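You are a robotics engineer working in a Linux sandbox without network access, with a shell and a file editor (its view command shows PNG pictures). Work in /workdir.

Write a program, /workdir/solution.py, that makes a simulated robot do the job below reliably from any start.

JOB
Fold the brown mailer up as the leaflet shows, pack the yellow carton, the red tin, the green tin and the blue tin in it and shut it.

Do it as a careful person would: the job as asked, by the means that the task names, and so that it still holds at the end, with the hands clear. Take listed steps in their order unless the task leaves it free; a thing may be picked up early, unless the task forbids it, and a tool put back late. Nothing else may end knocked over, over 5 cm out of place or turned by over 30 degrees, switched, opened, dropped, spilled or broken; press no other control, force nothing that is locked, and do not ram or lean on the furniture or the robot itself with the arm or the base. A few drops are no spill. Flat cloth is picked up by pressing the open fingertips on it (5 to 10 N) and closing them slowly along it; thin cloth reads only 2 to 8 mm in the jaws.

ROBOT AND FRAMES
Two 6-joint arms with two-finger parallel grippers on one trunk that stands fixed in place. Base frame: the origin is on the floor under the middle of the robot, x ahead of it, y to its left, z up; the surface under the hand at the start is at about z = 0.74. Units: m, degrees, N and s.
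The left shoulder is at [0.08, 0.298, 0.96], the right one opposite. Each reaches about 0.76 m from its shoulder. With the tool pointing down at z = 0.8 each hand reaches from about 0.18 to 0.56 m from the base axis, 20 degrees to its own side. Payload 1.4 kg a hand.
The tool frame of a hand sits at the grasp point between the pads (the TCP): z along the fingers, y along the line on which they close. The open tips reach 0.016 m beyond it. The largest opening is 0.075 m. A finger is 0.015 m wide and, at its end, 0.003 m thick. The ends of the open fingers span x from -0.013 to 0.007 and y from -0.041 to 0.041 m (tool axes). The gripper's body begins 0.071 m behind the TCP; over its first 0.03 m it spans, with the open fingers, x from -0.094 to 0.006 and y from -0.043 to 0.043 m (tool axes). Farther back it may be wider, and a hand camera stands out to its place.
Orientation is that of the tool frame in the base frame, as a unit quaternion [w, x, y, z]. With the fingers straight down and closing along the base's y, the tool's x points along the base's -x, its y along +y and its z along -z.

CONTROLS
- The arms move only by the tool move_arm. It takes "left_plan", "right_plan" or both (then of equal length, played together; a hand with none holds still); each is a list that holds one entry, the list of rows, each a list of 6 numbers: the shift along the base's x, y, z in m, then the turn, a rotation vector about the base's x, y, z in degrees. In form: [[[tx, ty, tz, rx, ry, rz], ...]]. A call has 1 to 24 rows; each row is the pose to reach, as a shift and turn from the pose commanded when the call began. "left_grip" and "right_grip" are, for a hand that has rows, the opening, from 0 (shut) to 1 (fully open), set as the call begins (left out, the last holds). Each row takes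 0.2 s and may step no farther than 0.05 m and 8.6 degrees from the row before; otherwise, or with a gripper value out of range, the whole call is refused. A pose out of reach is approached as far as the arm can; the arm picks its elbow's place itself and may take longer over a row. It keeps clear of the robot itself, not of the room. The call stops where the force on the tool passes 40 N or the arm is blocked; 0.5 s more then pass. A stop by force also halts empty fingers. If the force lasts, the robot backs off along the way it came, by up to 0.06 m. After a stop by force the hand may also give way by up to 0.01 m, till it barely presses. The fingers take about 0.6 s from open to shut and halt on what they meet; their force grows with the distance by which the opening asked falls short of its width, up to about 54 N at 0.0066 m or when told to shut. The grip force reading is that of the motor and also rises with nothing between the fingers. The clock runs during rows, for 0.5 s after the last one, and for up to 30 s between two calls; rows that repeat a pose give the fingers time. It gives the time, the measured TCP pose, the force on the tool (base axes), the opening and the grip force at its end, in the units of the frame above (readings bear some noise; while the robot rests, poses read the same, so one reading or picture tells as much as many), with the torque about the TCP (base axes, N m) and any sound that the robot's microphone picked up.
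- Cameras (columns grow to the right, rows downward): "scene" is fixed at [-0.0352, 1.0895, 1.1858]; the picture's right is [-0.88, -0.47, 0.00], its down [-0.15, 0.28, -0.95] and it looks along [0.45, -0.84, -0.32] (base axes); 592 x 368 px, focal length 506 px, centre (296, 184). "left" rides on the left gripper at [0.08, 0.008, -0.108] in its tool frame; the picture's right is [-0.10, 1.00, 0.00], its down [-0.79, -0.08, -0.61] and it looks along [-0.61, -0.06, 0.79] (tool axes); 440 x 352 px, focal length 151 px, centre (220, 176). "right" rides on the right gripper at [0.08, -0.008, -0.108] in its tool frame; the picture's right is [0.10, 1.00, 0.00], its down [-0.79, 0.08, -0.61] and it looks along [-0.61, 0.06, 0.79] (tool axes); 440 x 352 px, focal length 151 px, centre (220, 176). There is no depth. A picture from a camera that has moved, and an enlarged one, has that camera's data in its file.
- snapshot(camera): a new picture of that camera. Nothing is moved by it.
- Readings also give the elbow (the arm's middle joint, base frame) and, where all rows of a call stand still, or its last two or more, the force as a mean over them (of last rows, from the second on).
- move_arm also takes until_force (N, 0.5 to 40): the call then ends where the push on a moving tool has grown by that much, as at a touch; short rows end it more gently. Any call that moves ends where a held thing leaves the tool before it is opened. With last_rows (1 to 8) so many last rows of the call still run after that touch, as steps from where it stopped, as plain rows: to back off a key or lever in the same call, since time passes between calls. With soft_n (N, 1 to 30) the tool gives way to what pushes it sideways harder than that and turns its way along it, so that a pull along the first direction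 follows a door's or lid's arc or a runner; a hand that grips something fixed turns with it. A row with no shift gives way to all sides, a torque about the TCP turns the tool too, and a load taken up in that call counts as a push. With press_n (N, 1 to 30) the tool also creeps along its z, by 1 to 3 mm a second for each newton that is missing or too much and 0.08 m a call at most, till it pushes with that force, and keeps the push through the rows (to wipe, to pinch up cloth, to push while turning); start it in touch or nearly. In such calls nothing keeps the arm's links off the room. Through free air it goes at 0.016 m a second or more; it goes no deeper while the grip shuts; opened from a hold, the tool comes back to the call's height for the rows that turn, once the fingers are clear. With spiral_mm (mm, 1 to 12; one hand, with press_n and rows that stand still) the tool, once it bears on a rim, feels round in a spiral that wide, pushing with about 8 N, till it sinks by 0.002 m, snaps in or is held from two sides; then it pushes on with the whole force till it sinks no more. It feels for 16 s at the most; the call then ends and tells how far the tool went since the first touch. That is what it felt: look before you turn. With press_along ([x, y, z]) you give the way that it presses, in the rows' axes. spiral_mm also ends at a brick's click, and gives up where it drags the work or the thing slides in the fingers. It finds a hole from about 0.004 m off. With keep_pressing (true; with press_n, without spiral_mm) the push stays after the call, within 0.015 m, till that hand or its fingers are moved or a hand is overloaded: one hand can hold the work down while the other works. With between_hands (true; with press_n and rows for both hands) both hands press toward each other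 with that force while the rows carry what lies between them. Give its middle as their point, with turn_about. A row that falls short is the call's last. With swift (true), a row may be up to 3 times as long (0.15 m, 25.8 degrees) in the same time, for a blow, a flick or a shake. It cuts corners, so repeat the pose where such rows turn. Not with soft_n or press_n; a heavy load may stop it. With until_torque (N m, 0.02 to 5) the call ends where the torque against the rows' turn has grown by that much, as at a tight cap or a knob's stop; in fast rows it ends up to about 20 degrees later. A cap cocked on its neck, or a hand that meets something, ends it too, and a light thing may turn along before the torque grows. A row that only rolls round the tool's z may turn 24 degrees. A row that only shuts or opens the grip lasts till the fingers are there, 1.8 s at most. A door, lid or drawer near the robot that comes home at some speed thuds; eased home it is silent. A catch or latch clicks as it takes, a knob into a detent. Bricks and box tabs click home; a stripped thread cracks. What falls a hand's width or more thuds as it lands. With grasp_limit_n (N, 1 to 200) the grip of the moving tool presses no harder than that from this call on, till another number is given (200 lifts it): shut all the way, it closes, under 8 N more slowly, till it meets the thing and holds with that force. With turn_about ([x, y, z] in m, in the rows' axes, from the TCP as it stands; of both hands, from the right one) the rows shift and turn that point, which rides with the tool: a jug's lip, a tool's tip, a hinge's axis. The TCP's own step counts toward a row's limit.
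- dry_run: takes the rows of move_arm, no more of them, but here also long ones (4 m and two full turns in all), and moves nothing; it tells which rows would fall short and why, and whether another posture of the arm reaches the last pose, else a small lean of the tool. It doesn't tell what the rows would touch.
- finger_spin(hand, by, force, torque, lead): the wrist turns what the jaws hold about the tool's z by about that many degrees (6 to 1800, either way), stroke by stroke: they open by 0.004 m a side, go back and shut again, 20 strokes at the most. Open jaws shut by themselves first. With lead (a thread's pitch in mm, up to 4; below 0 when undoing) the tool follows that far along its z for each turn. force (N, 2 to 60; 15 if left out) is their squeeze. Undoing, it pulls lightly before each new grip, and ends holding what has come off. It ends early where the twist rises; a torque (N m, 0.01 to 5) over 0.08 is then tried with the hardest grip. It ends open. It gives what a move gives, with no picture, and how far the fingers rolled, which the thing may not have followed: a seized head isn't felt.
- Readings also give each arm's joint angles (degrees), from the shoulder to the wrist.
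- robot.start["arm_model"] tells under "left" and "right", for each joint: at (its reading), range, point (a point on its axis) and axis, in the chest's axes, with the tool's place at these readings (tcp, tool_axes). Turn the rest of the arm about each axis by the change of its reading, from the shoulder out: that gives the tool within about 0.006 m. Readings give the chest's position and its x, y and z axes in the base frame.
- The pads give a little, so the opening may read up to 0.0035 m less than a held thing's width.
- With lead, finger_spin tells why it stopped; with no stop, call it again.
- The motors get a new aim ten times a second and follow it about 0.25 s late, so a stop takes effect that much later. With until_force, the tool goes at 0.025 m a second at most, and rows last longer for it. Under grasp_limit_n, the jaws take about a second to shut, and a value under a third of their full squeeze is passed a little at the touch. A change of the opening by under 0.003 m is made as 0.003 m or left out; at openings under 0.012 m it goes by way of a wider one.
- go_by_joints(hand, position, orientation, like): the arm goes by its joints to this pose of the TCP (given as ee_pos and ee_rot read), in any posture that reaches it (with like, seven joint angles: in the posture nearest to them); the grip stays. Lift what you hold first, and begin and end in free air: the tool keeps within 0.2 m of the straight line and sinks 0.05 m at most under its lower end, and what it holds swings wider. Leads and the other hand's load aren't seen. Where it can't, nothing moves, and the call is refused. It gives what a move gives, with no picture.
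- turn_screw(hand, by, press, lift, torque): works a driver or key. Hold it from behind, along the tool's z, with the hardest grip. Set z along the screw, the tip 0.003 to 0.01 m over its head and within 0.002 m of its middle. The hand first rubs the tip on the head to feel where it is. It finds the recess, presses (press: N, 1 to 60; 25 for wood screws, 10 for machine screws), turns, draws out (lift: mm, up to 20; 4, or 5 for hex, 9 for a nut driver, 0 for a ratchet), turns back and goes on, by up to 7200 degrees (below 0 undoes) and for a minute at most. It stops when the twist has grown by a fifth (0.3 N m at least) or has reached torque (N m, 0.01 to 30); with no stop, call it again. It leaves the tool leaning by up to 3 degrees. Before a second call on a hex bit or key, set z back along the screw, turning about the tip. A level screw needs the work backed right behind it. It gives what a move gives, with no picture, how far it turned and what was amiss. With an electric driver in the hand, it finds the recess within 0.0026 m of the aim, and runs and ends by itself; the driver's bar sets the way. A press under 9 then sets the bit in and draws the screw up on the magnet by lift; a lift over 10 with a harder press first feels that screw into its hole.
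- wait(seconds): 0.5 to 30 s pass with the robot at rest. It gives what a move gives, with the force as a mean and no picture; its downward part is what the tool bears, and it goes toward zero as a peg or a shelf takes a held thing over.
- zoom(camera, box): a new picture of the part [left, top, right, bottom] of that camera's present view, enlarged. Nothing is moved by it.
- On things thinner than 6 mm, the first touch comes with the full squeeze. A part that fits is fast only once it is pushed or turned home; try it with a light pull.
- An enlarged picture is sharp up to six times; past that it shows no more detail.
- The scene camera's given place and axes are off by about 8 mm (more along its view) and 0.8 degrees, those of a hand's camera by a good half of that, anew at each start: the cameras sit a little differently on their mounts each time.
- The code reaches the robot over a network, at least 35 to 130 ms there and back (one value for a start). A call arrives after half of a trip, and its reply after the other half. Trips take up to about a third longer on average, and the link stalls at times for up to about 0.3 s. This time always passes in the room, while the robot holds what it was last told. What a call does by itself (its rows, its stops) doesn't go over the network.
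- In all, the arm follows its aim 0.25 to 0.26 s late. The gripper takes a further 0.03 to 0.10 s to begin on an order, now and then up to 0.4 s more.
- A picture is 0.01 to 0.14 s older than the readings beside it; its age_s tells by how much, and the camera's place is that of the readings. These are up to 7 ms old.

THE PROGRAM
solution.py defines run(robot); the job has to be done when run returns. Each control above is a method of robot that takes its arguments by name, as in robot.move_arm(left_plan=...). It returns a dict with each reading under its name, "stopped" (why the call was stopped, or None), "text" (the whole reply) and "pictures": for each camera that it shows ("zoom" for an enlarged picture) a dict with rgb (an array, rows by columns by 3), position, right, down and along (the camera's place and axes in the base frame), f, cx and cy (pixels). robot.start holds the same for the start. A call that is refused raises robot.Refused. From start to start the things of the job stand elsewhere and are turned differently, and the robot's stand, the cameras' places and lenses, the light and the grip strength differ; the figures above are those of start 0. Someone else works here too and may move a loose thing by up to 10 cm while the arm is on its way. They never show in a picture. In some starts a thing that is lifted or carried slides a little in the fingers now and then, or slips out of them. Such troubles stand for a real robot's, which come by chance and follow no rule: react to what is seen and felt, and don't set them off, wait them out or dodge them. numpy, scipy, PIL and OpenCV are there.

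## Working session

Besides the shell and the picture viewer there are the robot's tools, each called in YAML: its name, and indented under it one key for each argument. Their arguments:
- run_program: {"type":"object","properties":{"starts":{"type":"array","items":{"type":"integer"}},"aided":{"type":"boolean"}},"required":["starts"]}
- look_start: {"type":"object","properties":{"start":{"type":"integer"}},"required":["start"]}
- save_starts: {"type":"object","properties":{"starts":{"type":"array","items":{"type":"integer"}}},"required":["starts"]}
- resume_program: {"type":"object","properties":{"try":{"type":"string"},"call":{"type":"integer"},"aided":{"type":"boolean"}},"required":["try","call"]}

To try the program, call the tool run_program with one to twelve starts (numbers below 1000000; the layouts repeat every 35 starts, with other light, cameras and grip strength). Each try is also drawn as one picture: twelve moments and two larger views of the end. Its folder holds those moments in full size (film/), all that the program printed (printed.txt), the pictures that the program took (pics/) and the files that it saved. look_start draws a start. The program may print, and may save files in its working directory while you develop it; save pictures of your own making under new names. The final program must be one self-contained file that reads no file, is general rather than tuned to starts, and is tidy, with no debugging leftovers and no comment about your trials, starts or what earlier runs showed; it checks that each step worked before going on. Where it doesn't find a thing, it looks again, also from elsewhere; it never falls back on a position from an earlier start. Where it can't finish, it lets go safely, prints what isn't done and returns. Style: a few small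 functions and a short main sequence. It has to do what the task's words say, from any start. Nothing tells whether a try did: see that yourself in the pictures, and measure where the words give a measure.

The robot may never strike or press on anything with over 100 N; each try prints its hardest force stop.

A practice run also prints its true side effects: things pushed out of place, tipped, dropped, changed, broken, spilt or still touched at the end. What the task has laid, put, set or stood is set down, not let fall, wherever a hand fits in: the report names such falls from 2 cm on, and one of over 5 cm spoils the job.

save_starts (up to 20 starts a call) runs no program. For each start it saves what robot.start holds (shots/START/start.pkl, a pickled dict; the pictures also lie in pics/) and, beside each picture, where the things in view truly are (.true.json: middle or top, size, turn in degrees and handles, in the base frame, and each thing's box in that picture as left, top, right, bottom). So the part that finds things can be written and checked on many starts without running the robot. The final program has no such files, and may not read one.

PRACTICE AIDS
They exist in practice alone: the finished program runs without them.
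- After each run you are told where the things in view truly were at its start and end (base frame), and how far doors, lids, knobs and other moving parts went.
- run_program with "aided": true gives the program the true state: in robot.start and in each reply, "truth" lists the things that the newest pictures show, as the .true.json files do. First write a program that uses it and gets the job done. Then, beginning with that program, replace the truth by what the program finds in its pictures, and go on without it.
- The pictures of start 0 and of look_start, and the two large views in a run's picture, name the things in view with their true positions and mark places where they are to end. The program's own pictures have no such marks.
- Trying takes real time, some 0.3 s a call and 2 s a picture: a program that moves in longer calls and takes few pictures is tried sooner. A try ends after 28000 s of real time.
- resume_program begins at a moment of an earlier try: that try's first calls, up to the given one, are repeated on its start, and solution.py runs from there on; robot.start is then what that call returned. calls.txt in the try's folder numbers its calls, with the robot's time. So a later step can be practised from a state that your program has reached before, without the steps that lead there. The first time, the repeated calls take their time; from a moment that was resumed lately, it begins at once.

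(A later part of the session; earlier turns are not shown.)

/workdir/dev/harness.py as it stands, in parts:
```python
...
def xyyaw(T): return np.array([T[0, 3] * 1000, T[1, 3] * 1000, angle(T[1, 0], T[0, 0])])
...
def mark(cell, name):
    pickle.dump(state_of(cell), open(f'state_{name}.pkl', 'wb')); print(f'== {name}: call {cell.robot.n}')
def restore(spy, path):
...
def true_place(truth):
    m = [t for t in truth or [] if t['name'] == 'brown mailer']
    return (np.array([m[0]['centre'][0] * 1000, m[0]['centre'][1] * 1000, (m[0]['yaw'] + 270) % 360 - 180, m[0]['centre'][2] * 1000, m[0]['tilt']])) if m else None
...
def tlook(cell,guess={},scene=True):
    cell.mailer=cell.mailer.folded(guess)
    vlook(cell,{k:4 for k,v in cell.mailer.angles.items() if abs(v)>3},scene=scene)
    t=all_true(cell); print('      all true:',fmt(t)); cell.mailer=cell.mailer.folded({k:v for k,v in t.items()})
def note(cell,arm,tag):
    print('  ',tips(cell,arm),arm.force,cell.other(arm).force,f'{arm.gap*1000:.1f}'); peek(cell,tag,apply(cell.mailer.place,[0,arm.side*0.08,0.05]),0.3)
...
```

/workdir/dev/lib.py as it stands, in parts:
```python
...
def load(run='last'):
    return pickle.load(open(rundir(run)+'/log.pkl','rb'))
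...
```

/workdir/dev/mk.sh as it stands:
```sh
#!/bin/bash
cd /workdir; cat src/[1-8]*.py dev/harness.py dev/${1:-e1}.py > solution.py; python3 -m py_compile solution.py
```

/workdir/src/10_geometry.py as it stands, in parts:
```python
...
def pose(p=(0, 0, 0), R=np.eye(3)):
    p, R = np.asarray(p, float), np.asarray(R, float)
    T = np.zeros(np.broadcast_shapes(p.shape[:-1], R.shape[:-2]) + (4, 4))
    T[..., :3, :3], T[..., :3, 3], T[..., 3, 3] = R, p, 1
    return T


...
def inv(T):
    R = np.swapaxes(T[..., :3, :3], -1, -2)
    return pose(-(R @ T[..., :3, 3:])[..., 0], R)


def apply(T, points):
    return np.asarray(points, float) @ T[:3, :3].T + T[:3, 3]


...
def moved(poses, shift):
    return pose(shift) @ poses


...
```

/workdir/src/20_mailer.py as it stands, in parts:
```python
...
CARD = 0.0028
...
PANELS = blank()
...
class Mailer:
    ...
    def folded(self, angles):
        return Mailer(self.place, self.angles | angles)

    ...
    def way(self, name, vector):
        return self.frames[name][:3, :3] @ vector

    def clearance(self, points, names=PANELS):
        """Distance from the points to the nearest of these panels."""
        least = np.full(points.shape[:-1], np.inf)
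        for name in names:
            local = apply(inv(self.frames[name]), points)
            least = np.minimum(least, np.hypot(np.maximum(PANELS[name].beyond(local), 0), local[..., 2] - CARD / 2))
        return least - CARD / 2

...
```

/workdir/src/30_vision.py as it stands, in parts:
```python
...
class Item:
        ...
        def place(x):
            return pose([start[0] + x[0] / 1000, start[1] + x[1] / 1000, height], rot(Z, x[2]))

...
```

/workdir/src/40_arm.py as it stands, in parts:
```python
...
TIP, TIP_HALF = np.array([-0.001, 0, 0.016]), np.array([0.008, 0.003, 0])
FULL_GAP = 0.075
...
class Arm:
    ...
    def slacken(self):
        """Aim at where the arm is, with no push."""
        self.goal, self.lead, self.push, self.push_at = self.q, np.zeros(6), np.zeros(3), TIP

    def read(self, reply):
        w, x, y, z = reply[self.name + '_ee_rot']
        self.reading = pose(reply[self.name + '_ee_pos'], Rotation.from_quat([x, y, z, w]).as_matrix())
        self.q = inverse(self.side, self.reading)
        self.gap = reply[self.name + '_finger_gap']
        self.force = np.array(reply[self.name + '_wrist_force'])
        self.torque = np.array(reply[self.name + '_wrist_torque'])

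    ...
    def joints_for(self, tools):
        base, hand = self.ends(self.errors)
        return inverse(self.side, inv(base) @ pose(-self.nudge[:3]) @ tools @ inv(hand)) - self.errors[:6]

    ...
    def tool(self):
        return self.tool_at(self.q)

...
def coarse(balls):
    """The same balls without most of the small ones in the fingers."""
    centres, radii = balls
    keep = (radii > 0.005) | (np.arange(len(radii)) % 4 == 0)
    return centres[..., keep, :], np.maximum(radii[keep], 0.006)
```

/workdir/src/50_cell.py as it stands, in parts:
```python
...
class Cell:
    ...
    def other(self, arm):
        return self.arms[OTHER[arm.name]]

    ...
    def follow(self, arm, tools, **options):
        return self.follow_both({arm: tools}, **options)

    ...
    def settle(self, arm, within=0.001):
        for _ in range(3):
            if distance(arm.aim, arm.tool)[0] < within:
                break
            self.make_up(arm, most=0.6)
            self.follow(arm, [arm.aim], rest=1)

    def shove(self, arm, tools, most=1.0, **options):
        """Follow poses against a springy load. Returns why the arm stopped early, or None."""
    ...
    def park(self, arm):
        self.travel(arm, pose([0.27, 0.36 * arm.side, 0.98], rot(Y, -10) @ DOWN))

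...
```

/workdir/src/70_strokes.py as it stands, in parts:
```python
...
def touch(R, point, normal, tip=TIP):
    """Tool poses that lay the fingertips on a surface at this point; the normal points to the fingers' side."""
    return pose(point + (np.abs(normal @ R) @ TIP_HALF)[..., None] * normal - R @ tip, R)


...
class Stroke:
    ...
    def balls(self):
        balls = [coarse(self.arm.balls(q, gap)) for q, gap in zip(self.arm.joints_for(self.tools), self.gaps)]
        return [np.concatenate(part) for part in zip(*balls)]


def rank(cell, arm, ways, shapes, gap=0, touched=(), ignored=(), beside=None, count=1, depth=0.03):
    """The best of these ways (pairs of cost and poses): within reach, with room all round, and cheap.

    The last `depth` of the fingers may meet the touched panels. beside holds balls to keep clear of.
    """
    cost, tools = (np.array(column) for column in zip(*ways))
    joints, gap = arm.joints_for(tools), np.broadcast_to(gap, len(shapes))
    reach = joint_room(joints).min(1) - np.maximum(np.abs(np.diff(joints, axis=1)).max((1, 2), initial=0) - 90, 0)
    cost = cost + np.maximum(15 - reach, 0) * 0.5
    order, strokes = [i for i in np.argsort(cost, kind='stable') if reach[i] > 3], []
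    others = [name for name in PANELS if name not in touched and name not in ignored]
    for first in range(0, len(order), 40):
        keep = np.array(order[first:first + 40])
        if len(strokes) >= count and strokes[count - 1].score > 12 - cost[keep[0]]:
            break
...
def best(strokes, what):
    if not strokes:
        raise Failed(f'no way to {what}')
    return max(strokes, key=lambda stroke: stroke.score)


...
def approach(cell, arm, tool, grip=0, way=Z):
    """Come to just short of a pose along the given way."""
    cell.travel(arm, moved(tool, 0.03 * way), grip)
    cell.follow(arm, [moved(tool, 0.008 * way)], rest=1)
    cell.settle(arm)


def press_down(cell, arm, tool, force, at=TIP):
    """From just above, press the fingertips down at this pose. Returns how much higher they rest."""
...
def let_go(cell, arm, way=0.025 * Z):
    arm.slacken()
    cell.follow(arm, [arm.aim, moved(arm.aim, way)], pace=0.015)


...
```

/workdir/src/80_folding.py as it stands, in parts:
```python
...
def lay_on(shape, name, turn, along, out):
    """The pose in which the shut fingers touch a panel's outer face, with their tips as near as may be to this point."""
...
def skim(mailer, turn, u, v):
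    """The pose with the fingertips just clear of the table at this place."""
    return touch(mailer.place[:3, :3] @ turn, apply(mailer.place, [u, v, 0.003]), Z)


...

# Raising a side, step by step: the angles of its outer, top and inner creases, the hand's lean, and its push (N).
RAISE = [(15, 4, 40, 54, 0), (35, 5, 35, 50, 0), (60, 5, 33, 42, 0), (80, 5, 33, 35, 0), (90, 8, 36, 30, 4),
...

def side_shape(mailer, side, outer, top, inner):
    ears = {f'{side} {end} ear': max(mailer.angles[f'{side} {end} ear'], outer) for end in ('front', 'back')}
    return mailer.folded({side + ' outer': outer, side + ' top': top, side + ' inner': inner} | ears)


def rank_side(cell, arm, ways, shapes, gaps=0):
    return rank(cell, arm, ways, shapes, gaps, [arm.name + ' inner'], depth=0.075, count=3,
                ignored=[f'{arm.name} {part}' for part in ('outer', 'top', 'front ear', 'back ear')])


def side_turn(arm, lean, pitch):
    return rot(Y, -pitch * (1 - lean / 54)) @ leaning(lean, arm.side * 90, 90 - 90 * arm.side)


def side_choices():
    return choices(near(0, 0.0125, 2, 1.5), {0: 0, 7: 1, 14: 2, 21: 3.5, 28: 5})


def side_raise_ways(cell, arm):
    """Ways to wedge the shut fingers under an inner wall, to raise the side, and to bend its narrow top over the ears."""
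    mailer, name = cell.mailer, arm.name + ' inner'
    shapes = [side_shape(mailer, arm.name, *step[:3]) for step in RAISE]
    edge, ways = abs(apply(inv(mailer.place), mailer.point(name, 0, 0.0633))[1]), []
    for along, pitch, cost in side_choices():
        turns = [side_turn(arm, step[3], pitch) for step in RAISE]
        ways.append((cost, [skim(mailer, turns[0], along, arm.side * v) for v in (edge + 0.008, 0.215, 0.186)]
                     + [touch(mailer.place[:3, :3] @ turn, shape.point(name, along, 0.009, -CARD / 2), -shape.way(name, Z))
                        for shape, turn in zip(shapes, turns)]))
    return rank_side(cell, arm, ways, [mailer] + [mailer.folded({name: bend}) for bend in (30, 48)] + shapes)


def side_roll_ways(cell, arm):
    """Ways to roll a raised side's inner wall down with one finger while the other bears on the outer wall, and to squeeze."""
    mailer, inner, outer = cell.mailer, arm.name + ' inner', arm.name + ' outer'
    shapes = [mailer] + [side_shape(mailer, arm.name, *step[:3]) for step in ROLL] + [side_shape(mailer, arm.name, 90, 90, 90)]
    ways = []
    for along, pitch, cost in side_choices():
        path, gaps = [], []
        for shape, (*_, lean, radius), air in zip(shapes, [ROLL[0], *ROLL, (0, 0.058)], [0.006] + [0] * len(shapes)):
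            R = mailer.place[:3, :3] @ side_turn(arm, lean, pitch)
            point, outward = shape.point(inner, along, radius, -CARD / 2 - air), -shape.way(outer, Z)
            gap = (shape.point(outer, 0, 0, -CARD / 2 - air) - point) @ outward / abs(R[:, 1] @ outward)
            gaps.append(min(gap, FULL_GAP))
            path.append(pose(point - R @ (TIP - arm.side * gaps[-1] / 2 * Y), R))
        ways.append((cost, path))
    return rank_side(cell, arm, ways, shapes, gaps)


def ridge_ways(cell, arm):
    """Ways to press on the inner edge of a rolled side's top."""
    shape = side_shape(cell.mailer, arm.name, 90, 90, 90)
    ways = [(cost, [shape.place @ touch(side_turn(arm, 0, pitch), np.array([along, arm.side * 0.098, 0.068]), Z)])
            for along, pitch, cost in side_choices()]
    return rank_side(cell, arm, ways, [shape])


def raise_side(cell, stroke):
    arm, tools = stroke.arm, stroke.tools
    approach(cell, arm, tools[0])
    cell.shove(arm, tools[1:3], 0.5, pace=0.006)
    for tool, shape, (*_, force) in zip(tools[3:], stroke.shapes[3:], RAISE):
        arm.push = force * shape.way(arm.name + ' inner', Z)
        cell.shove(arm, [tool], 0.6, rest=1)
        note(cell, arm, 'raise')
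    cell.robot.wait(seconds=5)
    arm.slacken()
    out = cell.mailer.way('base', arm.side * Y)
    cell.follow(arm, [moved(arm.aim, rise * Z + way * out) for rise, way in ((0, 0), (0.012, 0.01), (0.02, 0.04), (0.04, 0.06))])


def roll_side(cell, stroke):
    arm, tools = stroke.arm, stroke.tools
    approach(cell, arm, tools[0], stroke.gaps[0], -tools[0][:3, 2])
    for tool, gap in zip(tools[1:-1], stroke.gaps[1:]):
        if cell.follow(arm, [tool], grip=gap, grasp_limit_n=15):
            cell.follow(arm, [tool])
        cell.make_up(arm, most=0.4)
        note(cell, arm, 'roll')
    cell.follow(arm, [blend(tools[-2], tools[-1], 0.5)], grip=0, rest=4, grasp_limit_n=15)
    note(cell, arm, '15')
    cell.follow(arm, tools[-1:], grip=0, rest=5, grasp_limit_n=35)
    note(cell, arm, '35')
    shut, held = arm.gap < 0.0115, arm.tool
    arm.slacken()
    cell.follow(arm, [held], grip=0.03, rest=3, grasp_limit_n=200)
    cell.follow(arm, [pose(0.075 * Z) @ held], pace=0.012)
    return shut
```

```bash
cd /workdir && cat dev/sheet.py dev/t2.py; python3 dev/t2.py 065 686 745 | cut -c1-220; python3 dev/sheet.py 065 : 5 380
```

```text
import sys,glob,os
from PIL import Image,ImageDraw
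def sheet(files,cols=3,w=592,out='/tmp/a.png'):
    ims=[Image.open(f).convert('RGB') for f in files]
    ims=[i.resize((w,int(i.height*w/i.width)),Image.LANCZOS) for i in ims]
    rows=[ims[i:i+cols] for i in range(0,len(ims),cols)]
    W=Image.new('RGB',(w*cols,sum(max(i.height for i in r) for r in rows)))
    y=0;k=0;d=ImageDraw.Draw(W)
    for r in rows:
        for j,i in enumerate(r):
            W.paste(i,(j*w,y)); d.text((j*w+3,y+3),os.path.basename(files[k])[:-4],fill=(255,255,0)); k+=1
        y+=max(i.height for i in r)
    W.save(out); print(W.size,len(files))
if __name__=='__main__':
    run=sorted(glob.glob('/workdir/runs/*'))[-1] if sys.argv[1]=='last' else glob.glob('/workdir/runs/'+sys.argv[1]+'*')[0]
    fs=[f for f in sorted(glob.glob(run+'/pics/*.png'),key=lambda f:int(os.path.basename(f).split('_')[0])) if not os.path.basename(f).startswith('000')]
    sl=slice(*[int(p) if p else None for p in sys.argv[2].split(':')]) if len(sys.argv)>2 else slice(None)
    sheet(fs[sl],int(sys.argv[3]) if len(sys.argv)>3 else 3,int(sys.argv[4]) if len(sys.argv)>4 else 592)
exec(open('/workdir/dev/lib.py').read())
import re
L=load(sys.argv[1]); a,b=int(sys.argv[2]),int(sys.argv[3])
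np.set_printoptions(precision=0,suppress=True)
for e in L:
    if a<=e['n']<=b and e['name']=='move_arm':
        r=e['r']; h='left' if 'left_plan' in e['kw'] else 'right'; p=e['kw'][h+'_plan'][0]
        print(e['n'],h,len(p),np.array(p[-1])*[1000,1000,1000,1,1,1],'->',np.array(r[h+'_ee_pos'])*1000,np.array(r[h+'_wrist_force']),np.array(r[h+'_joint angles'])[[0,1,3,4,5,6]],r['stopped'],[l[:150] for l in r['text'].split('\n') if not re.match(r'(left_|right_|t:|chest)',l) and l and 'done' not in l][:2] if len(sys.argv)>4 else '')
686 right 15 [  69.   45. -203.   54.    9.    3.] -> [ 340. -323.  776.] [-2.  2.  2.] [-26.  51. 100.  58.  44. -39.] None 
687 right 4 [ -0.   0. -22.   0.  -0.  -0.] -> [ 340. -322.  753.] [-3.  1.  3.] [-26.  54. 100.  55.  44. -39.] None 
688 right 2 [ 2.  1.  1.  0. -0. -0.] -> [ 342. -321.  753.] [ 0. -1.  1.] [-26.  54. 100.  54.  43. -38.] None 
689 right 2 [-1. -0.  0. -0.  0.  0.] -> [ 342. -321.  753.] [ 0. -1. -0.] [-26.  54. 100.  54.  43. -38.] None 
690 right 2 [-0. -0.  0. -0.  0.  0.] -> [ 342. -321.  753.] [ 0. -0. -0.] [-26.  54. 100.  54.  43. -38.] None 
691 right 6 [ 2. 30. -7.  0. -0. -0.] -> [ 344. -292.  747.] [ 2. -7.  2.] [-21.  53. 105.  47.  41. -32.] None 
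692 right 5 [ 1. 30.  0.  0. -0.  0.] -> [ 345. -277.  750.] [-2.  1.  0.] [-19.  52. 107.  44.  40. -29.] stopped in row 4 (right hand): the force on the tool passed its limit at 40 N (the readings are from after the st
693 left 3 [-22.  28. -25.   8.   5.   1.] -> [378. -18. 755.] [-1.  2. 26.] [ 40.  40. 109.   2.  68. -30.] None 
694 right 5 [ 5. 24. 20. -0. -2. -0.] -> [ 348. -258.  765.] [ 2. -4. -4.] [-15.  46. 112.  38.  40. -23.] None 
696 right 5 [ 2. 18. 32. -3. -1. -1.] -> [ 351. -241.  796.] [ 3. -4. -2.] [-12.  37. 116.  36.  42. -16.] None 
698 right 6 [ 0. 30. 26. -8. -2. -1.] -> [ 354. -209.  822.] [ 2. -2. -3.] [ -4.  26. 121.  29.  48.  -3.] None 
700 right 5 [-0. 29. 11. -7. -1. -1.] -> [ 352. -179.  835.] [ 0. -2. -1.] [  4.  20. 123.  26.  56.   7.] None 
702 right 4 [ 3. 18.  1. -4. -2. -0.] -> [ 353. -162.  836.] [ 4. -2.  1.] [  9.  18. 124.  24.  61.  12.] None 
704 right 2 [ 0.  4. -5. -5. -1. -1.] -> [ 353. -156.  834.] [ 1. -3.  5.] [ 12.  18. 123.  24.  66.  15.] None 
706 right 3 [-3. -4. -8. -9. -1. -1.] -> [ 353. -151.  830.] [-4. -3. 11.] [ 17.  17. 123.  24.  74.  18.] None 
708 right 2 [-2. -4. -6. -8. -1. -1.] -> [ 352. -153.  824.] [-1. -1. 12.] [ 20.  17. 123.  24.  83.  21.] None 
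710 right 2 [-3.  1. -4. -4. -0. -1.] -> [ 351. -151.  822.] [-2. -0. 24.] [ 22.  18. 122.  26.  87.  23.] None 
713 right 11 [  1. -53.  46.   3.  -1.   1.] -> [ 349. -216.  856.] [-0.  1. -3.] [ 12.  10. 123.  34.  85.  12.] None 
717 right 19 [  1. -19.  -1.  25.   5.   4.] -> [ 350. -233.  860.] [ 0. -1.  2.] [ -5.  16. 120.  38.  56.  -4.] None 
718 right 4 [  2.  13. -18.   0.  -0.  -0.] -> [ 352. -221.  842.] [-0. -1.  2.] [ -2.  19. 122.  32.  57.  -1.] None 
719 right 2 [ 0.  1.  1.  0.  0. -0.] -> [ 352. -222.  840.] [ 0. -1.  0.] [ -2.  19. 121.  33.  57.  -2.] None 
720 right 2 [-0.  2.  2.  0. -0. -0.] -> [ 352. -220.  841.] [ 3. -0. -1.] [ -2.  19. 122.  33.  56.  -1.] None 
721 right 2 [ 0.  0.  1. -0. -0.  0.] -> [ 352. -220.  842.] [ 1. -1. -1.] [ -2.  19. 122.  33.  56.  -1.] None 
722 right 8 [  3.  56. -12.   0.   0.   0.] -> [ 355. -164.  835.] [-2. -4.  9.] [  7.  20. 123.  24.  57.  11.] None 
724 right 4 [  1.  26. -17.  -4.  -1.  -0.] -> [ 354. -132.  838.] [-2. -4. 13.] [ 13.  20. 123.  20.  58.  18.] stopped in row 4 (right hand): the force on the tool passed its limit at 42 N (the readings are from after 
725 left 3 [-23.  31. -24.   8.   5.   1.] -> [379. -21. 755.] [-1.  3. 24.] [ 40.  41. 109.   1.  68. -30.] None 
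726 right 3 [  2.  -6. -19.  -5.  -2.   1.] -> [ 351. -132.  830.] [ -3. -12.  35.] [ 13.  21. 123.  20.  59.  18.] None 
728 right 2 [  2.  -1. -19.  -5.  -2.  -0.] -> [ 351. -129.  837.] [-1. -3. 12.] [ 13.  20. 123.  21.  58.  19.] stopped in row 2 (right hand): the force on the tool passed its limit at 50 N (the readings are from after 
729 left 3 [-24.  33. -24.   8.   5.   2.] -> [380. -22. 755.] [-1. -0. 22.] [ 40.  41. 109.   0.  68. -30.] None 
730 right 5 [  5.  -7. -33.  -9.  -4.   0.] -> [ 353. -116.  818.] [ 0. -0. 25.] [ 16.  22. 124.  15.  61.  22.] None 
732 right 2 [  0.  -6. -15.  -6.  -1.  -0.] -> [ 353. -114.  804.] [-2.  3. 27.] [ 18.  24. 125.  13.  66.  23.] None 
734 right 2 [-1. -1. -8. -5. -1. -1.] -> [ 351. -111.  799.] [  1. -10.  33.] [ 19.  24. 125.  12.  68.  26.] None 
736 right 2 [-1.  1. -6. -7. -2. -1.] -> [ 360. -102.  805.] [ 1. -4.  7.] [ 20.  24. 125.  10.  67.  29.] stopped in row 2 (right hand): the arm was blocked (forearm on something outside); the commanded pose is now the 
737 left 3 [-26.  33. -25.   9.   6.   1.] -> [383. -24. 757.] [ 1.  1. 17.] [ 40.  41. 109.  -0.  68. -29.] None 
738 right 6 [ -6. -35. -29. -19.  -3.   2.] -> [366. -96. 806.] [ 3. -0.  2.] [ 21.  24. 124.   8.  68.  30.] stopped in row 6 (right hand): the arm was blocked (forearm on something outside); the commanded pose is now t
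739 left 3 [-28.  33. -25.   8.   6.   1.] -> [386. -23. 757.] [ 0.  2. 20.] [ 40.  41. 108.  -0.  69. -29.] None 
741 right 8 [-14. -40. -36. -27.  -3.  -1.] -> [370. -97. 807.] [ 1. -6.  1.] [ 21.  24. 124.   9.  70.  30.] stopped in row 5 (right hand): the arm was blocked (forearm on something outside); the commanded pose is now t
742 left 3 [-29.  33. -26.   9.   6.   1.] -> [386. -23. 756.] [-3.  4. 23.] [ 40.  41. 108.   1.  69. -29.] None 
743 right 8 [-17. -41. -38. -25.  -2.   0.] -> [372. -96. 808.] [-3. -2.  3.] [ 22.  24. 123.   9.  71.  30.] stopped in row 4 (right hand): the arm was blocked (forearm on something outside); the commanded pose is now t
744 left 3 [-30.  33. -25.   9.   6.   1.] -> [385. -23. 756.] [ 2.  1. 17.] [ 40.  41. 108.   1.  69. -29.] None 
(1900, 1620) 29
```

View /tmp/a.png

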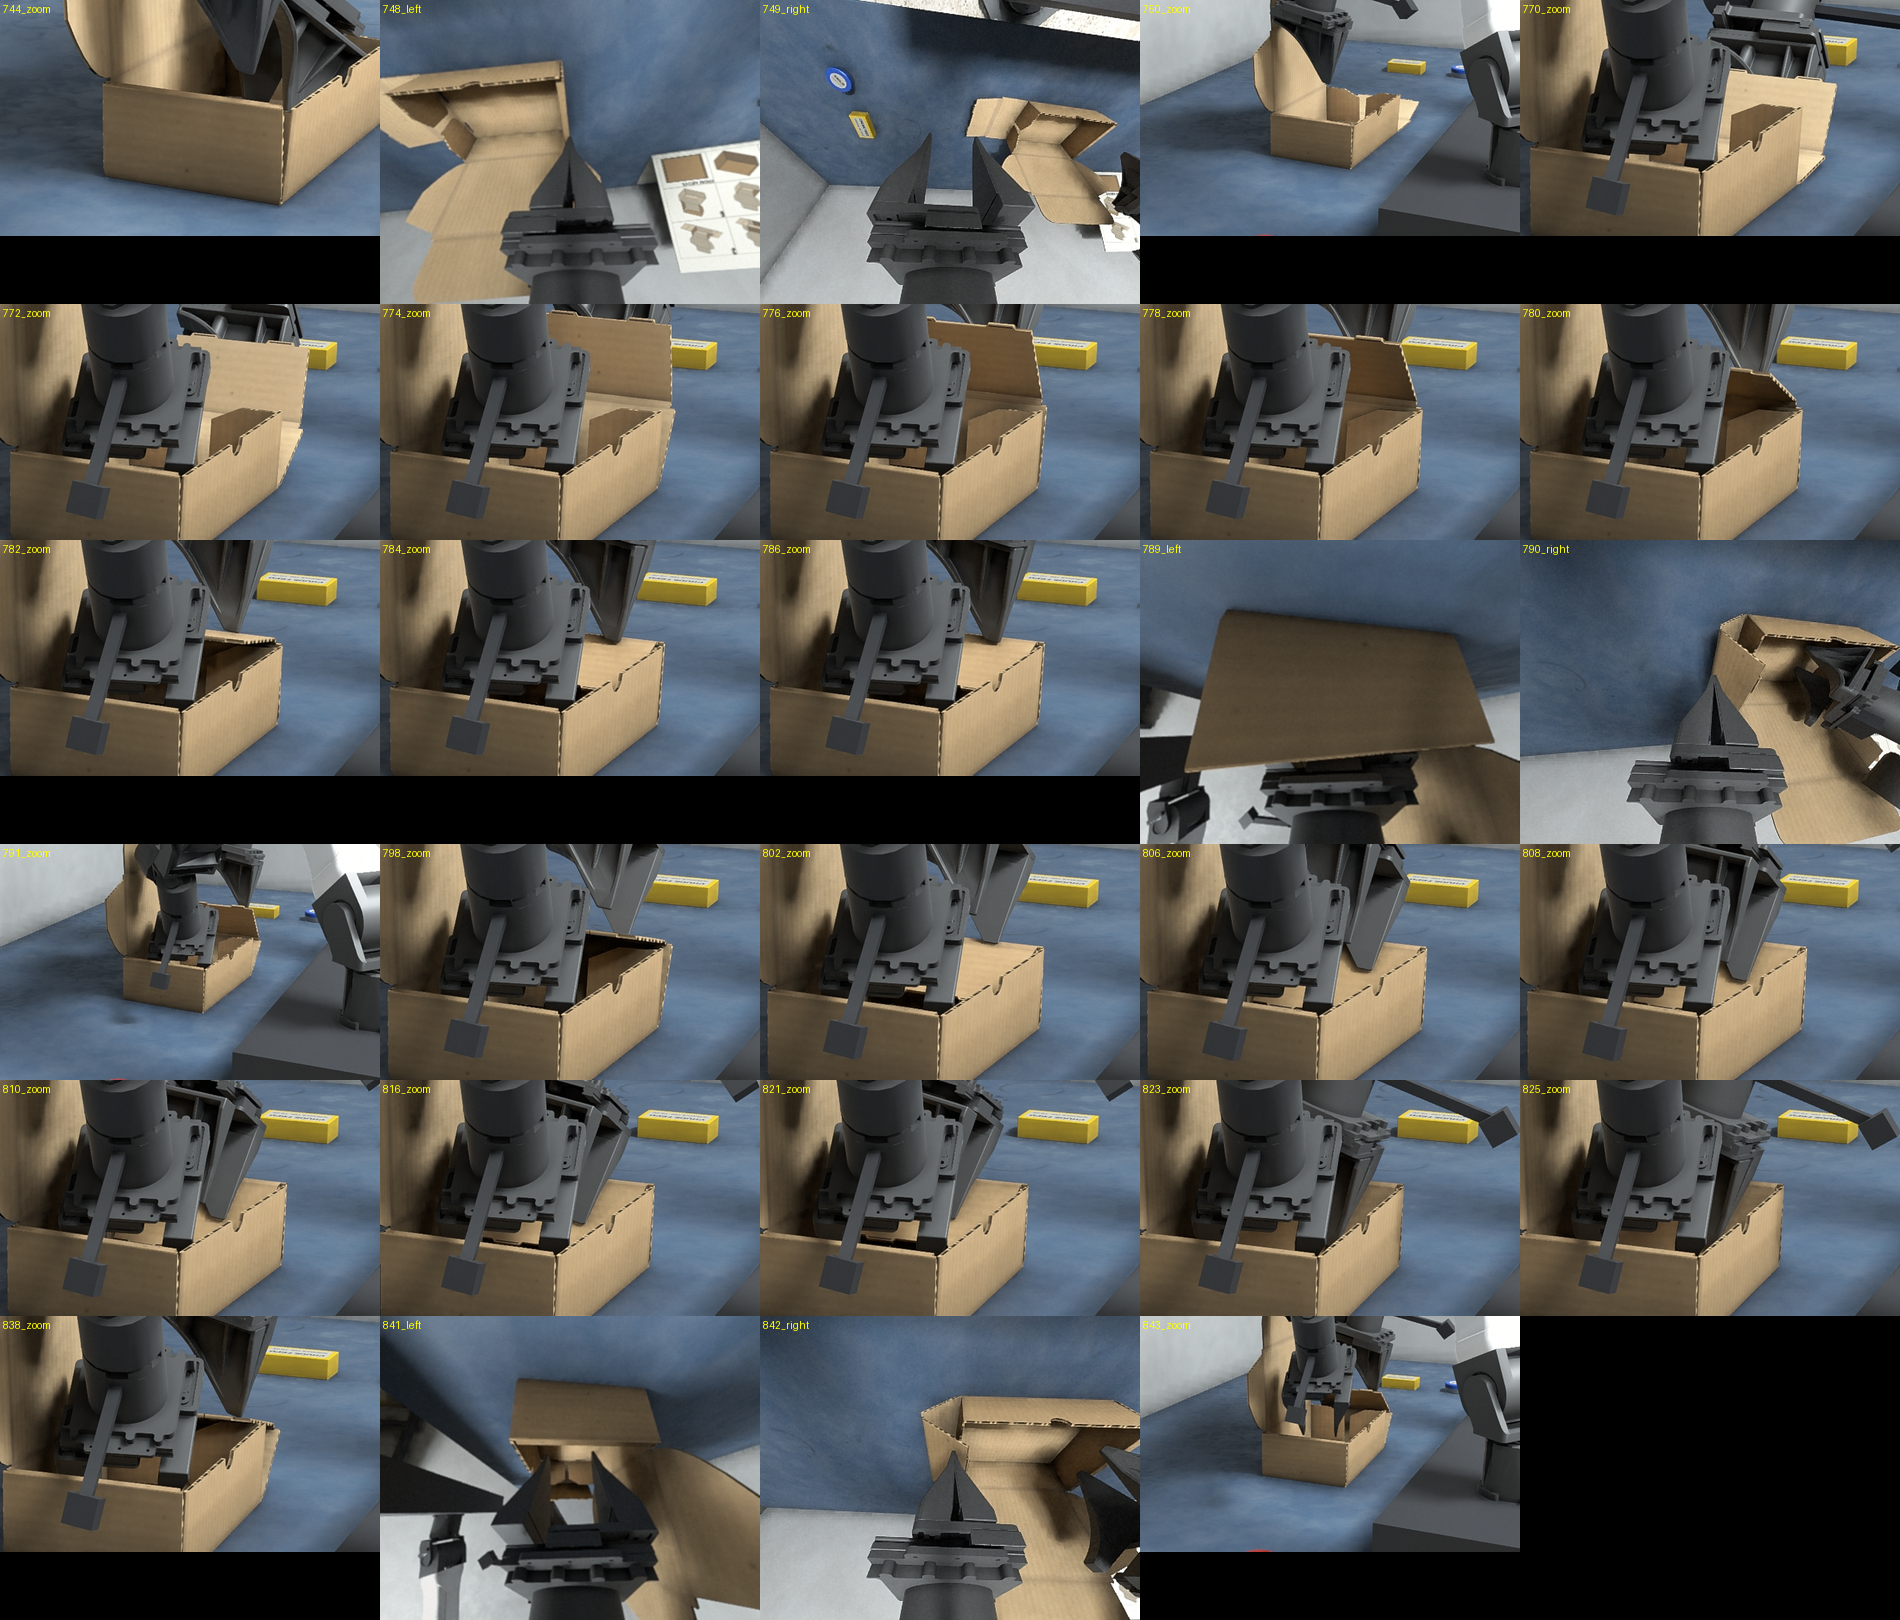

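```bash
cd /workdir && python3 dev/t2.py 065 670 685 | cut -c1-220; cat > dev/t.py <<'E'
exec(open('/workdir/dev/lib.py').read())
exec(open('/workdir/dev/harness.py').read())
class S: pass
cell=restore(S(),'/workdir/runs/064_start14/state_left.pkl')
a=cell.arms['right']; T=inv(cell.mailer.place)@a.tool; print(T, xyyaw(cell.mailer.place), cell.mailer.angles)
for d in (0,0.02,0.04,0.06,0.09):
    q=a.joints_for(a.tool@pose(-d*Z)); c,r=a.balls(q)
    print(d,{n:round(float((cell.mailer.clearance(c,[n])-r).min()*1000),1) for n in ('front','back','lid','right front ear','right back ear')})
for e in load('065')[:6]:
    if e['r'].get('truth'): print(e['n'],true_place(e['r']['truth']))
E
python3 dev/t.py
```

```text
671 right 8 [ -0. -28.  90.   5.  -6.   1.] -> [ 356. -140.  828.] [ 4.  1. -1.] [ 22.   8. 138.   3.  70. -32.] None 
672 left 4 [-1. -1. 39.  0.  0. -0.] -> [363.  43. 882.] [ 3. -2. -2.] [40. 29. 89. 53. 99. 40.] None 
673 right 16 [ -83. -227.  149.  -14.   24.  -57.] -> [ 274. -367.  977.] [-1.  2. -2.] [-16. -10. 113.  68.  87. -17.] None 
677 left 24 [ 21. -66. -92. -18. -19. -76.] -> [384. -23. 793.] [-2.  1.  2.] [ 40.  35. 108.   7.  69. -30.] None 
678 left 4 [ -0.  -0. -22.   0.   0.  -0.] -> [384. -23. 771.] [0. 0. 2.] [ 40.  38. 108.   3.  69. -30.] None 
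679 left 2 [-0. -0. -1.  0.  0. -0.] -> [384. -23. 769.] [-4.  2.  2.] [ 40.  39. 108.   3.  69. -30.] None 
680 left 2 [ 0. -0.  1. -0.  0.  0.] -> [385. -24. 770.] [-2.  3.  0.] [ 40.  39. 108.   3.  69. -30.] None 
681 left 2 [-1.  1. -0.  0.  0. -0.] -> [385. -23. 770.] [ 2. -1. -0.] [ 40.  39. 108.   3.  69. -30.] None 
682 left 4 [ -2.   2. -11.   1.   0.   0.] -> [382. -21. 761.] [-4.  3.  7.] [ 40.  40. 108.   3.  69. -30.] None 
683 left 2 [-5.  6. -5.  2.  1.  0.] -> [381. -20. 760.] [ 2. -0. 10.] [ 40.  40. 108.   2.  68. -30.] None 
684 left 2 [-6.  8. -8.  2.  1.  0.] -> [380. -20. 759.] [-5.  4. 17.] [ 40.  40. 108.   3.  68. -30.] None 
685 left 2 [-9. 11. -9.  3.  2.  0.] -> [379. -18. 757.] [-4.  4. 24.] [ 40.  40. 109.   2.  68. -30.] None 
[[-0.4 -0.9  0.3 -0. ]
 [-0.7  0.5  0.5 -0. ]
 [-0.6  0.  -0.8  0. ]
 [ 0.   0.   0.   1. ]] [391.2 -56.3  -1.9] {'front': 84.1, 'back': 84.8, 'lid': np.float64(-9.041472825377352e-05), 'tuck': np.float64(0.19997490127030493), 'left front ear': 83.5, 'left back ear': 81.6, 'left wing': 0.0, 'left outer': 48.8, 'left top': 52.2, 'left inner': 23.5, 'right front ear': 83.4, 'right back ear': 85.9, 'right wing': -2.1, 'right outer': 0.1, 'right top': -1.2, 'right inner': 15.8}
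0 {'front': 6.8, 'back': 36.6, 'lid': 25.9, 'right front ear': 15.7, 'right back ear': 12.5}
0.02 {'front': 5.0, 'back': 46.3, 'lid': 33.0, 'right front ear': 15.1, 'right back ear': 13.7}
0.04 {'front': 8.9, 'back': 57.4, 'lid': 40.2, 'right front ear': 15.2, 'right back ear': 16.6}
0.06 {'front': 13.4, 'back': 65.9, 'lid': 47.4, 'right front ear': 15.3, 'right back ear': 20.7}
0.09 {'front': 15.5, 'back': 77.2, 'lid': 58.2, 'right front ear': 15.8, 'right back ear': 24.7}
671 [386. -60.  -3. 741.   0.]
672 [386. -60.  -3. 741.   0.]
673 [386. -60.  -3. 741.   0.]
674 [386. -60.  -3. 741.   0.]
675 [386. -60.  -3. 741.   0.]
676 [386. -60.  -3. 741.   0.]
```

```bash
cd /workdir && python3 - <<'E'
s=open('src/80_folding.py').read()
a=s.index('# Raising a side, step by step'); b=s.index('def side_shape')
s=s[:a]+'''# Raising a side, step by step: the angles of its outer, top and inner creases, how far from the inner crease the
# fingertips touch, the hand's lean, and its push (N).
RAISE = [(5, 1, 30, 0.05, 54, 0), (20, 3, 36, 0.044, 54, 0), (40, 4, 36, 0.034, 50, 0), (62, 5, 34, 0.02, 42, 0),
         (80, 5, 33, 0.009, 35, 0), (90, 8, 36, 0.009, 30, 4), (90, 25, 38, 0.009, 26, 10), (90, 50, 40, 0.009, 20, 14),
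         (90, 75, 42, 0.009, 14, 14), (90, 90, 45, 0.009, 10, 12)]
# Rolling it over with the jaws astride: the same, but with the air at the outer fingertip in place of a push.
ROLL = [(68, 62, 28, 0.044, 36, 0.014), (80, 60, 27, 0.044, 36, 0.001), (90, 60, 27, 0.044, 30, 0), (90, 72, 34, 0.044, 25, 0),
        (90, 80, 42, 0.044, 21, 0), (90, 85, 52, 0.048, 16, 0), (90, 87, 63, 0.053, 10, 0), (90, 87, 74, 0.058, 2, 0),
        (90, 90, 90, 0.058, 0, 0)]


'''+s[b:]
a=s.index('def side_raise_ways'); b=s.index('def ridge_ways')
s=s[:a]+'''def side_raise_ways(cell, arm):
    """Ways to slip the shut fingers under an inner wall, to raise the side, and to bend its narrow top over the ears."""
    mailer, name = cell.mailer, arm.name + ' inner'
    shapes = [side_shape(mailer, arm.name, *step[:3]) for step in RAISE]
    edge, ways = abs(apply(inv(mailer.place), mailer.point(name, 0, 0.0633))[1]), []
    for along, pitch, cost in side_choices():
        turns = [side_turn(arm, step[4], pitch) for step in RAISE]
        ways.append((cost, [skim(mailer, turns[0], along, arm.side * (edge + v)) for v in (0.008, -0.012)]
                     + [lay_on(shape, name, turn, along, step[3]) for shape, turn, step in zip(shapes, turns, RAISE)]))
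    return rank_side(cell, arm, ways, [mailer, mailer] + shapes)


def side_roll_ways(cell, arm):
    """Ways to roll a raised side's inner wall down with one finger while the other bears on the outer wall, and to squeeze."""
    mailer, inner, outer = cell.mailer, arm.name + ' inner', arm.name + ' outer'
    shapes = [mailer] + [side_shape(mailer, arm.name, *step[:3]) for step in ROLL]
    ways = []
    for along, pitch, cost in side_choices():
        path, gaps = [], []
        for shape, (*_, radius, lean, air) in zip(shapes, [(0.044, 38, 0.05), *ROLL]):
            R = mailer.place[:3, :3] @ side_turn(arm, lean, pitch)
            point, outward = shape.point(inner, along, radius, -CARD / 2), -shape.way(outer, Z)
            gap = (shape.point(outer, 0, 0, -CARD / 2 - air) - point) @ outward / abs(R[:, 1] @ outward)
            gaps.append(min(gap, FULL_GAP))
            path.append(pose(point - R @ (TIP - arm.side * gaps[-1] / 2 * Y), R))
        ways.append((cost, [moved(path[0], -0.008 * mailer.way(inner, Z))] + path[1:]))
    return rank_side(cell, arm, ways, shapes, gaps)


def wall_hold_ways(cell, arm):
    """Ways to take a finished side wall between the jaws."""
    mailer = cell.mailer
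    ways = [(cost, [mailer.place @ touch(side_turn(arm, 0, pitch), np.array([along, arm.side * 0.0998, z]), Z) for z in (0.075, 0.014)])
            for along, pitch, cost in side_choices()]
    return rank(cell, arm, ways, [mailer] * 2, 0.03, ignored=[name for name in PANELS if name.startswith(arm.name) and 'wing' not in name])


def hold_wall(cell, arm):
    over, astride = best(wall_hold_ways(cell, arm), 'hold a side wall').tools
    approach(cell, arm, over, 0.03)
    cell.follow(arm, [astride], rest=1)
    cell.settle(arm)
    cell.follow(arm, [astride], grip=0, rest=4, grasp_limit_n=40)
    arm.push = -12 * Z
    cell.follow(arm, [astride], rest=1)


def free_wall(cell, arm):
    arm.slacken()
    cell.follow(arm, [arm.aim], grip=0.03, rest=3, grasp_limit_n=200)
    let_go(cell, arm, 0.075 * Z)


'''+s[b:]
s=s.replace('''    cell.shove(arm, tools[1:3], 0.5, pace=0.006)
    for tool, shape, (*_, force) in zip(tools[3:], stroke.shapes[3:], RAISE):''','''    cell.follow(arm, tools[1:2], pace=0.006)
    for tool, shape, (*_, force) in zip(tools[2:], stroke.shapes[2:], RAISE):''')
s=s.replace('''    shut, held = arm.gap < 0.0115, arm.tool
    arm.slacken()
    cell.follow(arm, [held], grip=0.03, rest=3, grasp_limit_n=200)
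    cell.follow(arm, [pose(0.075 * Z) @ held], pace=0.012)
    return shut''','''    shut = 0.006 < arm.gap < 0.0115
    free_wall(cell, arm)
    return shut''')
open('src/80_folding.py','w').write(s)
s=open('src/70_strokes.py').read()
s=s.replace('''    cost, tools = (np.array(column) for column in zip(*ways))
    joints, gap = arm''','''    other = cell.other(arm)
    if beside is None and other.push.any():
        beside = coarse(other.balls(other.q))
    cost, tools = (np.array(column) for column in zip(*ways))
    joints, gap = arm''')
open('src/70_strokes.py','w').write(s)
E
cat > dev/e14.py <<'E'
def experiment(spy):
    cell = restore(spy,'/workdir/runs/064_start14/state_left.pkl')
    arm=cell.arms['right']; other=cell.arms['left']
    let_go(cell,arm,-0.09*arm.tool[:3,2]); let_go(cell,other,0.04*Z)
    cell.mailer=cell.mailer.folded({'left outer':90,'left top':90,'left inner':90})
    cell.park(arm); tlook(cell)
    hold_wall(cell,other); note(cell,other,'held'); tlook(cell); mark(cell,'held')
    s=best(side_raise_ways(cell,arm),'raise'); print(s.score)
    raise_side(cell,s); tlook(cell,{'right outer':52,'right top':52,'right inner':24}); mark(cell,'raised')
    s=best(side_roll_ways(cell,arm),'roll'); print(s.score,s.gaps*1000)
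    print(roll_side(cell,s))
    cell.mailer=side_shape(cell.mailer,'right',90,90,90)
    s=best(ridge_ways(cell,arm),'ridge'); approach(cell,arm,s.tools[0]); print(press_down(cell,arm,s.tools[0],24)); note(cell,arm,'pressed')
    let_go(cell,arm); free_wall(cell,other); tlook(cell)
    mark(cell,'sides')
E
dev/mk.sh e14
```

```text
(no output)
```

resume_program:
  try: "064_start14"
  call: 670
  aided: true

```text
start 14: the program ran to its end; ended at 1168 s after 93 calls; force stops 0; side effects: none; picture: runs/066_start14/film.png
truly, at the start (base frame, m): brown mailer middle [0.372, 0.043, 0.741], turned -92.0 degrees; yellow carton middle [0.529, -0.175, 0.751], turned -54.0 degrees; brown mailer inside top [0.376, 0.043, 0.743], turned -92.0 degrees; red tin middle [0.313, 0.359, 0.75], turned 120.0 degrees; green tin middle [0.526, 0.245, 0.75], turned -123.0 degrees; blue tin middle [0.27, -0.25, 0.75], turned -76.0 degrees; brown mailer right front ear middle [0.272, -0.082, 0.741], turned to -0.0 degrees (shut 90.0, open 0.0); brown mailer right outer wall middle [0.367, -0.093, 0.741], turned to 0.0 degrees (shut 90.0, open 0.0); brown mailer front wall middle [0.276, 0.047, 0.741], turned to 0.0 degrees (shut 90.0, open 0.0); brown mailer right wall top middle [0.365, -0.129, 0.741], turned to 0.0 degrees (shut 90.0, open 0.0); brown mailer right inner wall middle [0.364, -0.164, 0.741], turned to 0.0 degrees (shut 90.0, open 0.0); brown mailer left front ear middle [0.282, 0.175, 0.741], turned to -0.0 degrees (shut 90.0, open 0.0); brown mailer left outer wall middle [0.378, 0.179, 0.741], turned to 0.0 degrees (shut 90.0, open 0.0); brown mailer left wall top middle [0.379, 0.215, 0.741], turned to 0.0 degrees (shut 90.0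, open 0.0); brown mailer right back ear middle [0.462, -0.089, 0.741], turned to 0.0 degrees (shut 90.0, open 0.0); brown mailer left inner wall middle [0.381, 0.25, 0.741], turned to 0.0 degrees (shut 90.0, open 0.0)
truly, at the end (base frame, m): brown mailer middle [0.385, -0.061, 0.741], turned -93.0 degrees; yellow carton middle [0.427, -0.598, 0.751], turned 0.0 degrees; brown mailer inside top [0.389, -0.061, 0.743], turned -93.0 degrees; red tin middle [0.313, 0.359, 0.75], turned 120.0 degrees; green tin middle [0.422, 0.448, 0.75], turned 90.0 degrees; blue tin middle [0.305, -0.603, 0.75], turned 32.0 degrees; brown mailer left wall top middle [0.39, 0.039, 0.807], turned to 89.2 degrees (shut 90.0, open 0.0); brown mailer right wall top middle [0.38, -0.161, 0.807], turned to 85.1 degrees (shut 90.0, open 0.0); brown mailer right front ear middle [0.344, -0.159, 0.773], turned to 89.6 degrees (shut 90.0, open 0.0); brown mailer right inner wall middle [0.38, -0.157, 0.775], turned to 94.3 degrees (shut 90.0, open 0.0); brown mailer right outer wall middle [0.38, -0.164, 0.774], turned to 89.6 degrees (shut 90.0, open 0.0); brown mailer left inner wall middle [0.39, 0.036, 0.775], turned to 90.2 degrees (shut 90.0, open 0.0); brown mailer left outer wall middle [0.39, 0.043, 0.774], turned to 89.6 degrees (shut 90.0, open 0.0); brown mailer left front ear middle [0.354, 0.041, 0.773], turned to 89.6 degrees (shut 90.0, open 0.0); brown mailer left lid wing middle [0.459, 0.052, 0.87], turned to 0.0 degrees (shut 90.0, open 0.0); brown mailer right back ear middle [0.416, -0.162, 0.773], turned to 89.6 degrees (shut 90.0, open 0.0)
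truly, parts that move: brown mailer right front ear turns from 90 (shut) to 0 (open) degrees: -0 at the start, -0 to 90.1 on the way, 89.6 at the end; brown mailer right outer wall turns from 90 (shut) to 0 (open) degrees: 0 at the start, 0 to 90.4 on the way, 89.6 at the end; brown mailer front wall turns from 90 (shut) to 0 (open) degrees: 0 at the start, 0 to 88.5 on the way, 88.5 at the end; brown mailer right wall top turns from 90 (shut) to 0 (open) degrees: 0 at the start, -1 to 98.2 on the way, 85.1 at the end; brown mailer right inner wall turns from 90 (shut) to 0 (open) degrees: 0 at the start, 0 to 101.3 on the way, 94.3 at the end; brown mailer left front ear turns from 90 (shut) to 0 (open) degrees: -0 at the start, -0 to 89.9 on the way, 89.6 at the end; brown mailer left outer wall turns from 90 (shut) to 0 (open) degrees: 0 at the start, 0 to 90.3 on the way, 89.6 at the end; brown mailer left wall top turns from 90 (shut) to 0 (open) degrees: 0 at the start, 0 to 90.2 on the way, 89.2 at the end
.7 58.2 59.2 55.9 49.5 43.7 36.6 28.5  9.7]
   [ -28.1  -84.4   85.9  -25.  -138.1   45.4] [-1.  -0.9  2.5] [-0.2 -1.6  9.5] 67.3
[727] roll: [384. -61.  -3. 741.   0.] LO=90 LI=90 LFE=90 RT=62 RI=27 LT=90 RFE=87 RO=66 RBE=87 RW=-2
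   [ -28.   -69.4   80.4  -25.3 -116.7   45.7] [-0.3 -1.7  1.7] [ 0.1 -0.2  9.3] 58.7
[729] roll: [384. -61.  -3. 741.   0.] LO=90 LI=90 LFE=90 RT=65 RI=29 LT=90 RFE=88 RO=74 RBE=88 RW=-2
   [ -28.1  -55.8   71.   -25.5 -106.4   41.4] [ 4.3 -1.4 -0.9] [-0.5 -0.5  9.2] 58.7
[731] roll: [384. -61.  -3. 741.   0.] LO=90 LI=90 LFE=90 RT=65 RI=29 LT=90 RFE=89 RO=86 RBE=89 front=88
   [ -28.5  -54.8   57.5  -25.8 -105.    33.7] [ 3.8 -0.2  0.2] [-0.2 -1.6  9.4] 55.6
[733] roll: [384. -61.  -3. 741.   0.] LO=90 LI=90 LFE=90 RFE=89 RT=76 RI=33 LT=90 RO=88 RBE=89 front=88
   [ -28.   -58.7   45.3  -25.4 -105.1   27.1] [-1.7 -1.8  2.6] [ 1.2 -0.5  9. ] 49.9
[735] roll: [384. -61.  -3. 741.   0.] LO=90 LI=90 LFE=90 RFE=89 RI=37 RT=86 RO=88 LT=90 RBE=89 front=88
   [ -26.8  -62.8   32.   -25.  -105.2   19.3] [-4.4 -1.4  3.6] [0.3 0.2 9.5] 44.3
[737] roll: [385. -61.  -3. 741.   0.] RFE=89 LO=90 LI=90 LFE=90 RI=40 RO=89 LT=90 RT=98 RBE=90 front=88
   [ -27.2  -69.6   21.3  -26.  -105.    14.7] [ 0.5 -1.2  4.2] [-0.6 -0.3  8.7] 36.0
[739] roll: [385. -61.  -3. 741.   0.] RFE=90 LO=90 LI=90 LFE=90 RI=52 RO=89 LT=90 RT=98 RBE=90 front=88
   [ -27.2  -77.2   11.8  -27.1 -105.2   10.5] [-3.6 -2.2  4.3] [ 0.1 -0.2  8.7] 28.1
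[741] roll: [385. -61.  -3. 741.   0.] RFE=90 LO=90 LI=90 LFE=90 RI=63 RO=89 LT=90 RT=98 RBE=90 front=88
   [ -27.4  -78.4   11.2  -27.3 -105.3   10.1] [ 2.2  0.3 11.4] [0.8 0.  8.6] 27.0
[743] 15: [385. -61.  -3. 741.   0.] RFE=90 LO=90 LI=90 LFE=90 RI=65 RO=89 LT=90 RT=97 RBE=90 front=88
   [ -26.7  -95.7    8.3  -26.6 -104.5    8.2] [-1.8 -1.1  8.4] [ 1.   0.6 10.3] 8.8
[745] 35: [385. -61.  -3. 741.   0.] RFE=90 LO=90 LI=90 LFE=90 RO=90 RI=101 LT=90 RT=79 RBE=90 front=88
   SOUND 746 heard: click, click
True
-0.0010601227211650688
   [-17.3 -99.7  65.7 -17.3 -99.7  65.7] [-5.  -3.1 17.3] [-0.2 -1.5  8.2] 0.0
[757] pressed: [385. -61.  -3. 741.   0.] LO=90 LI=90 LFE=90 RT=84 LT=90 RI=95 RFE=90 RO=90 RBE=90 RW=-2
[763] look: seen [382.  -63.5  -3.2] front=88 back=89 LFE=87 LBE=84 LO=89 LT=74 LI=90 RFE=87 RBE=87 RW=-2 RO=88 RT=81 RI=90 agree 808 | true [385. -61.  -3. 741.   0.] LT=89 RT=85 RFE=90 RI=94 RO=90 LI=90 LO=90 LFE=90 RBE=90
      all true: LT=89 RT=85 RFE=90 RI=94 RO=90 LI=90 LO=90 LFE=90 RBE=90
== sides: call 763
```

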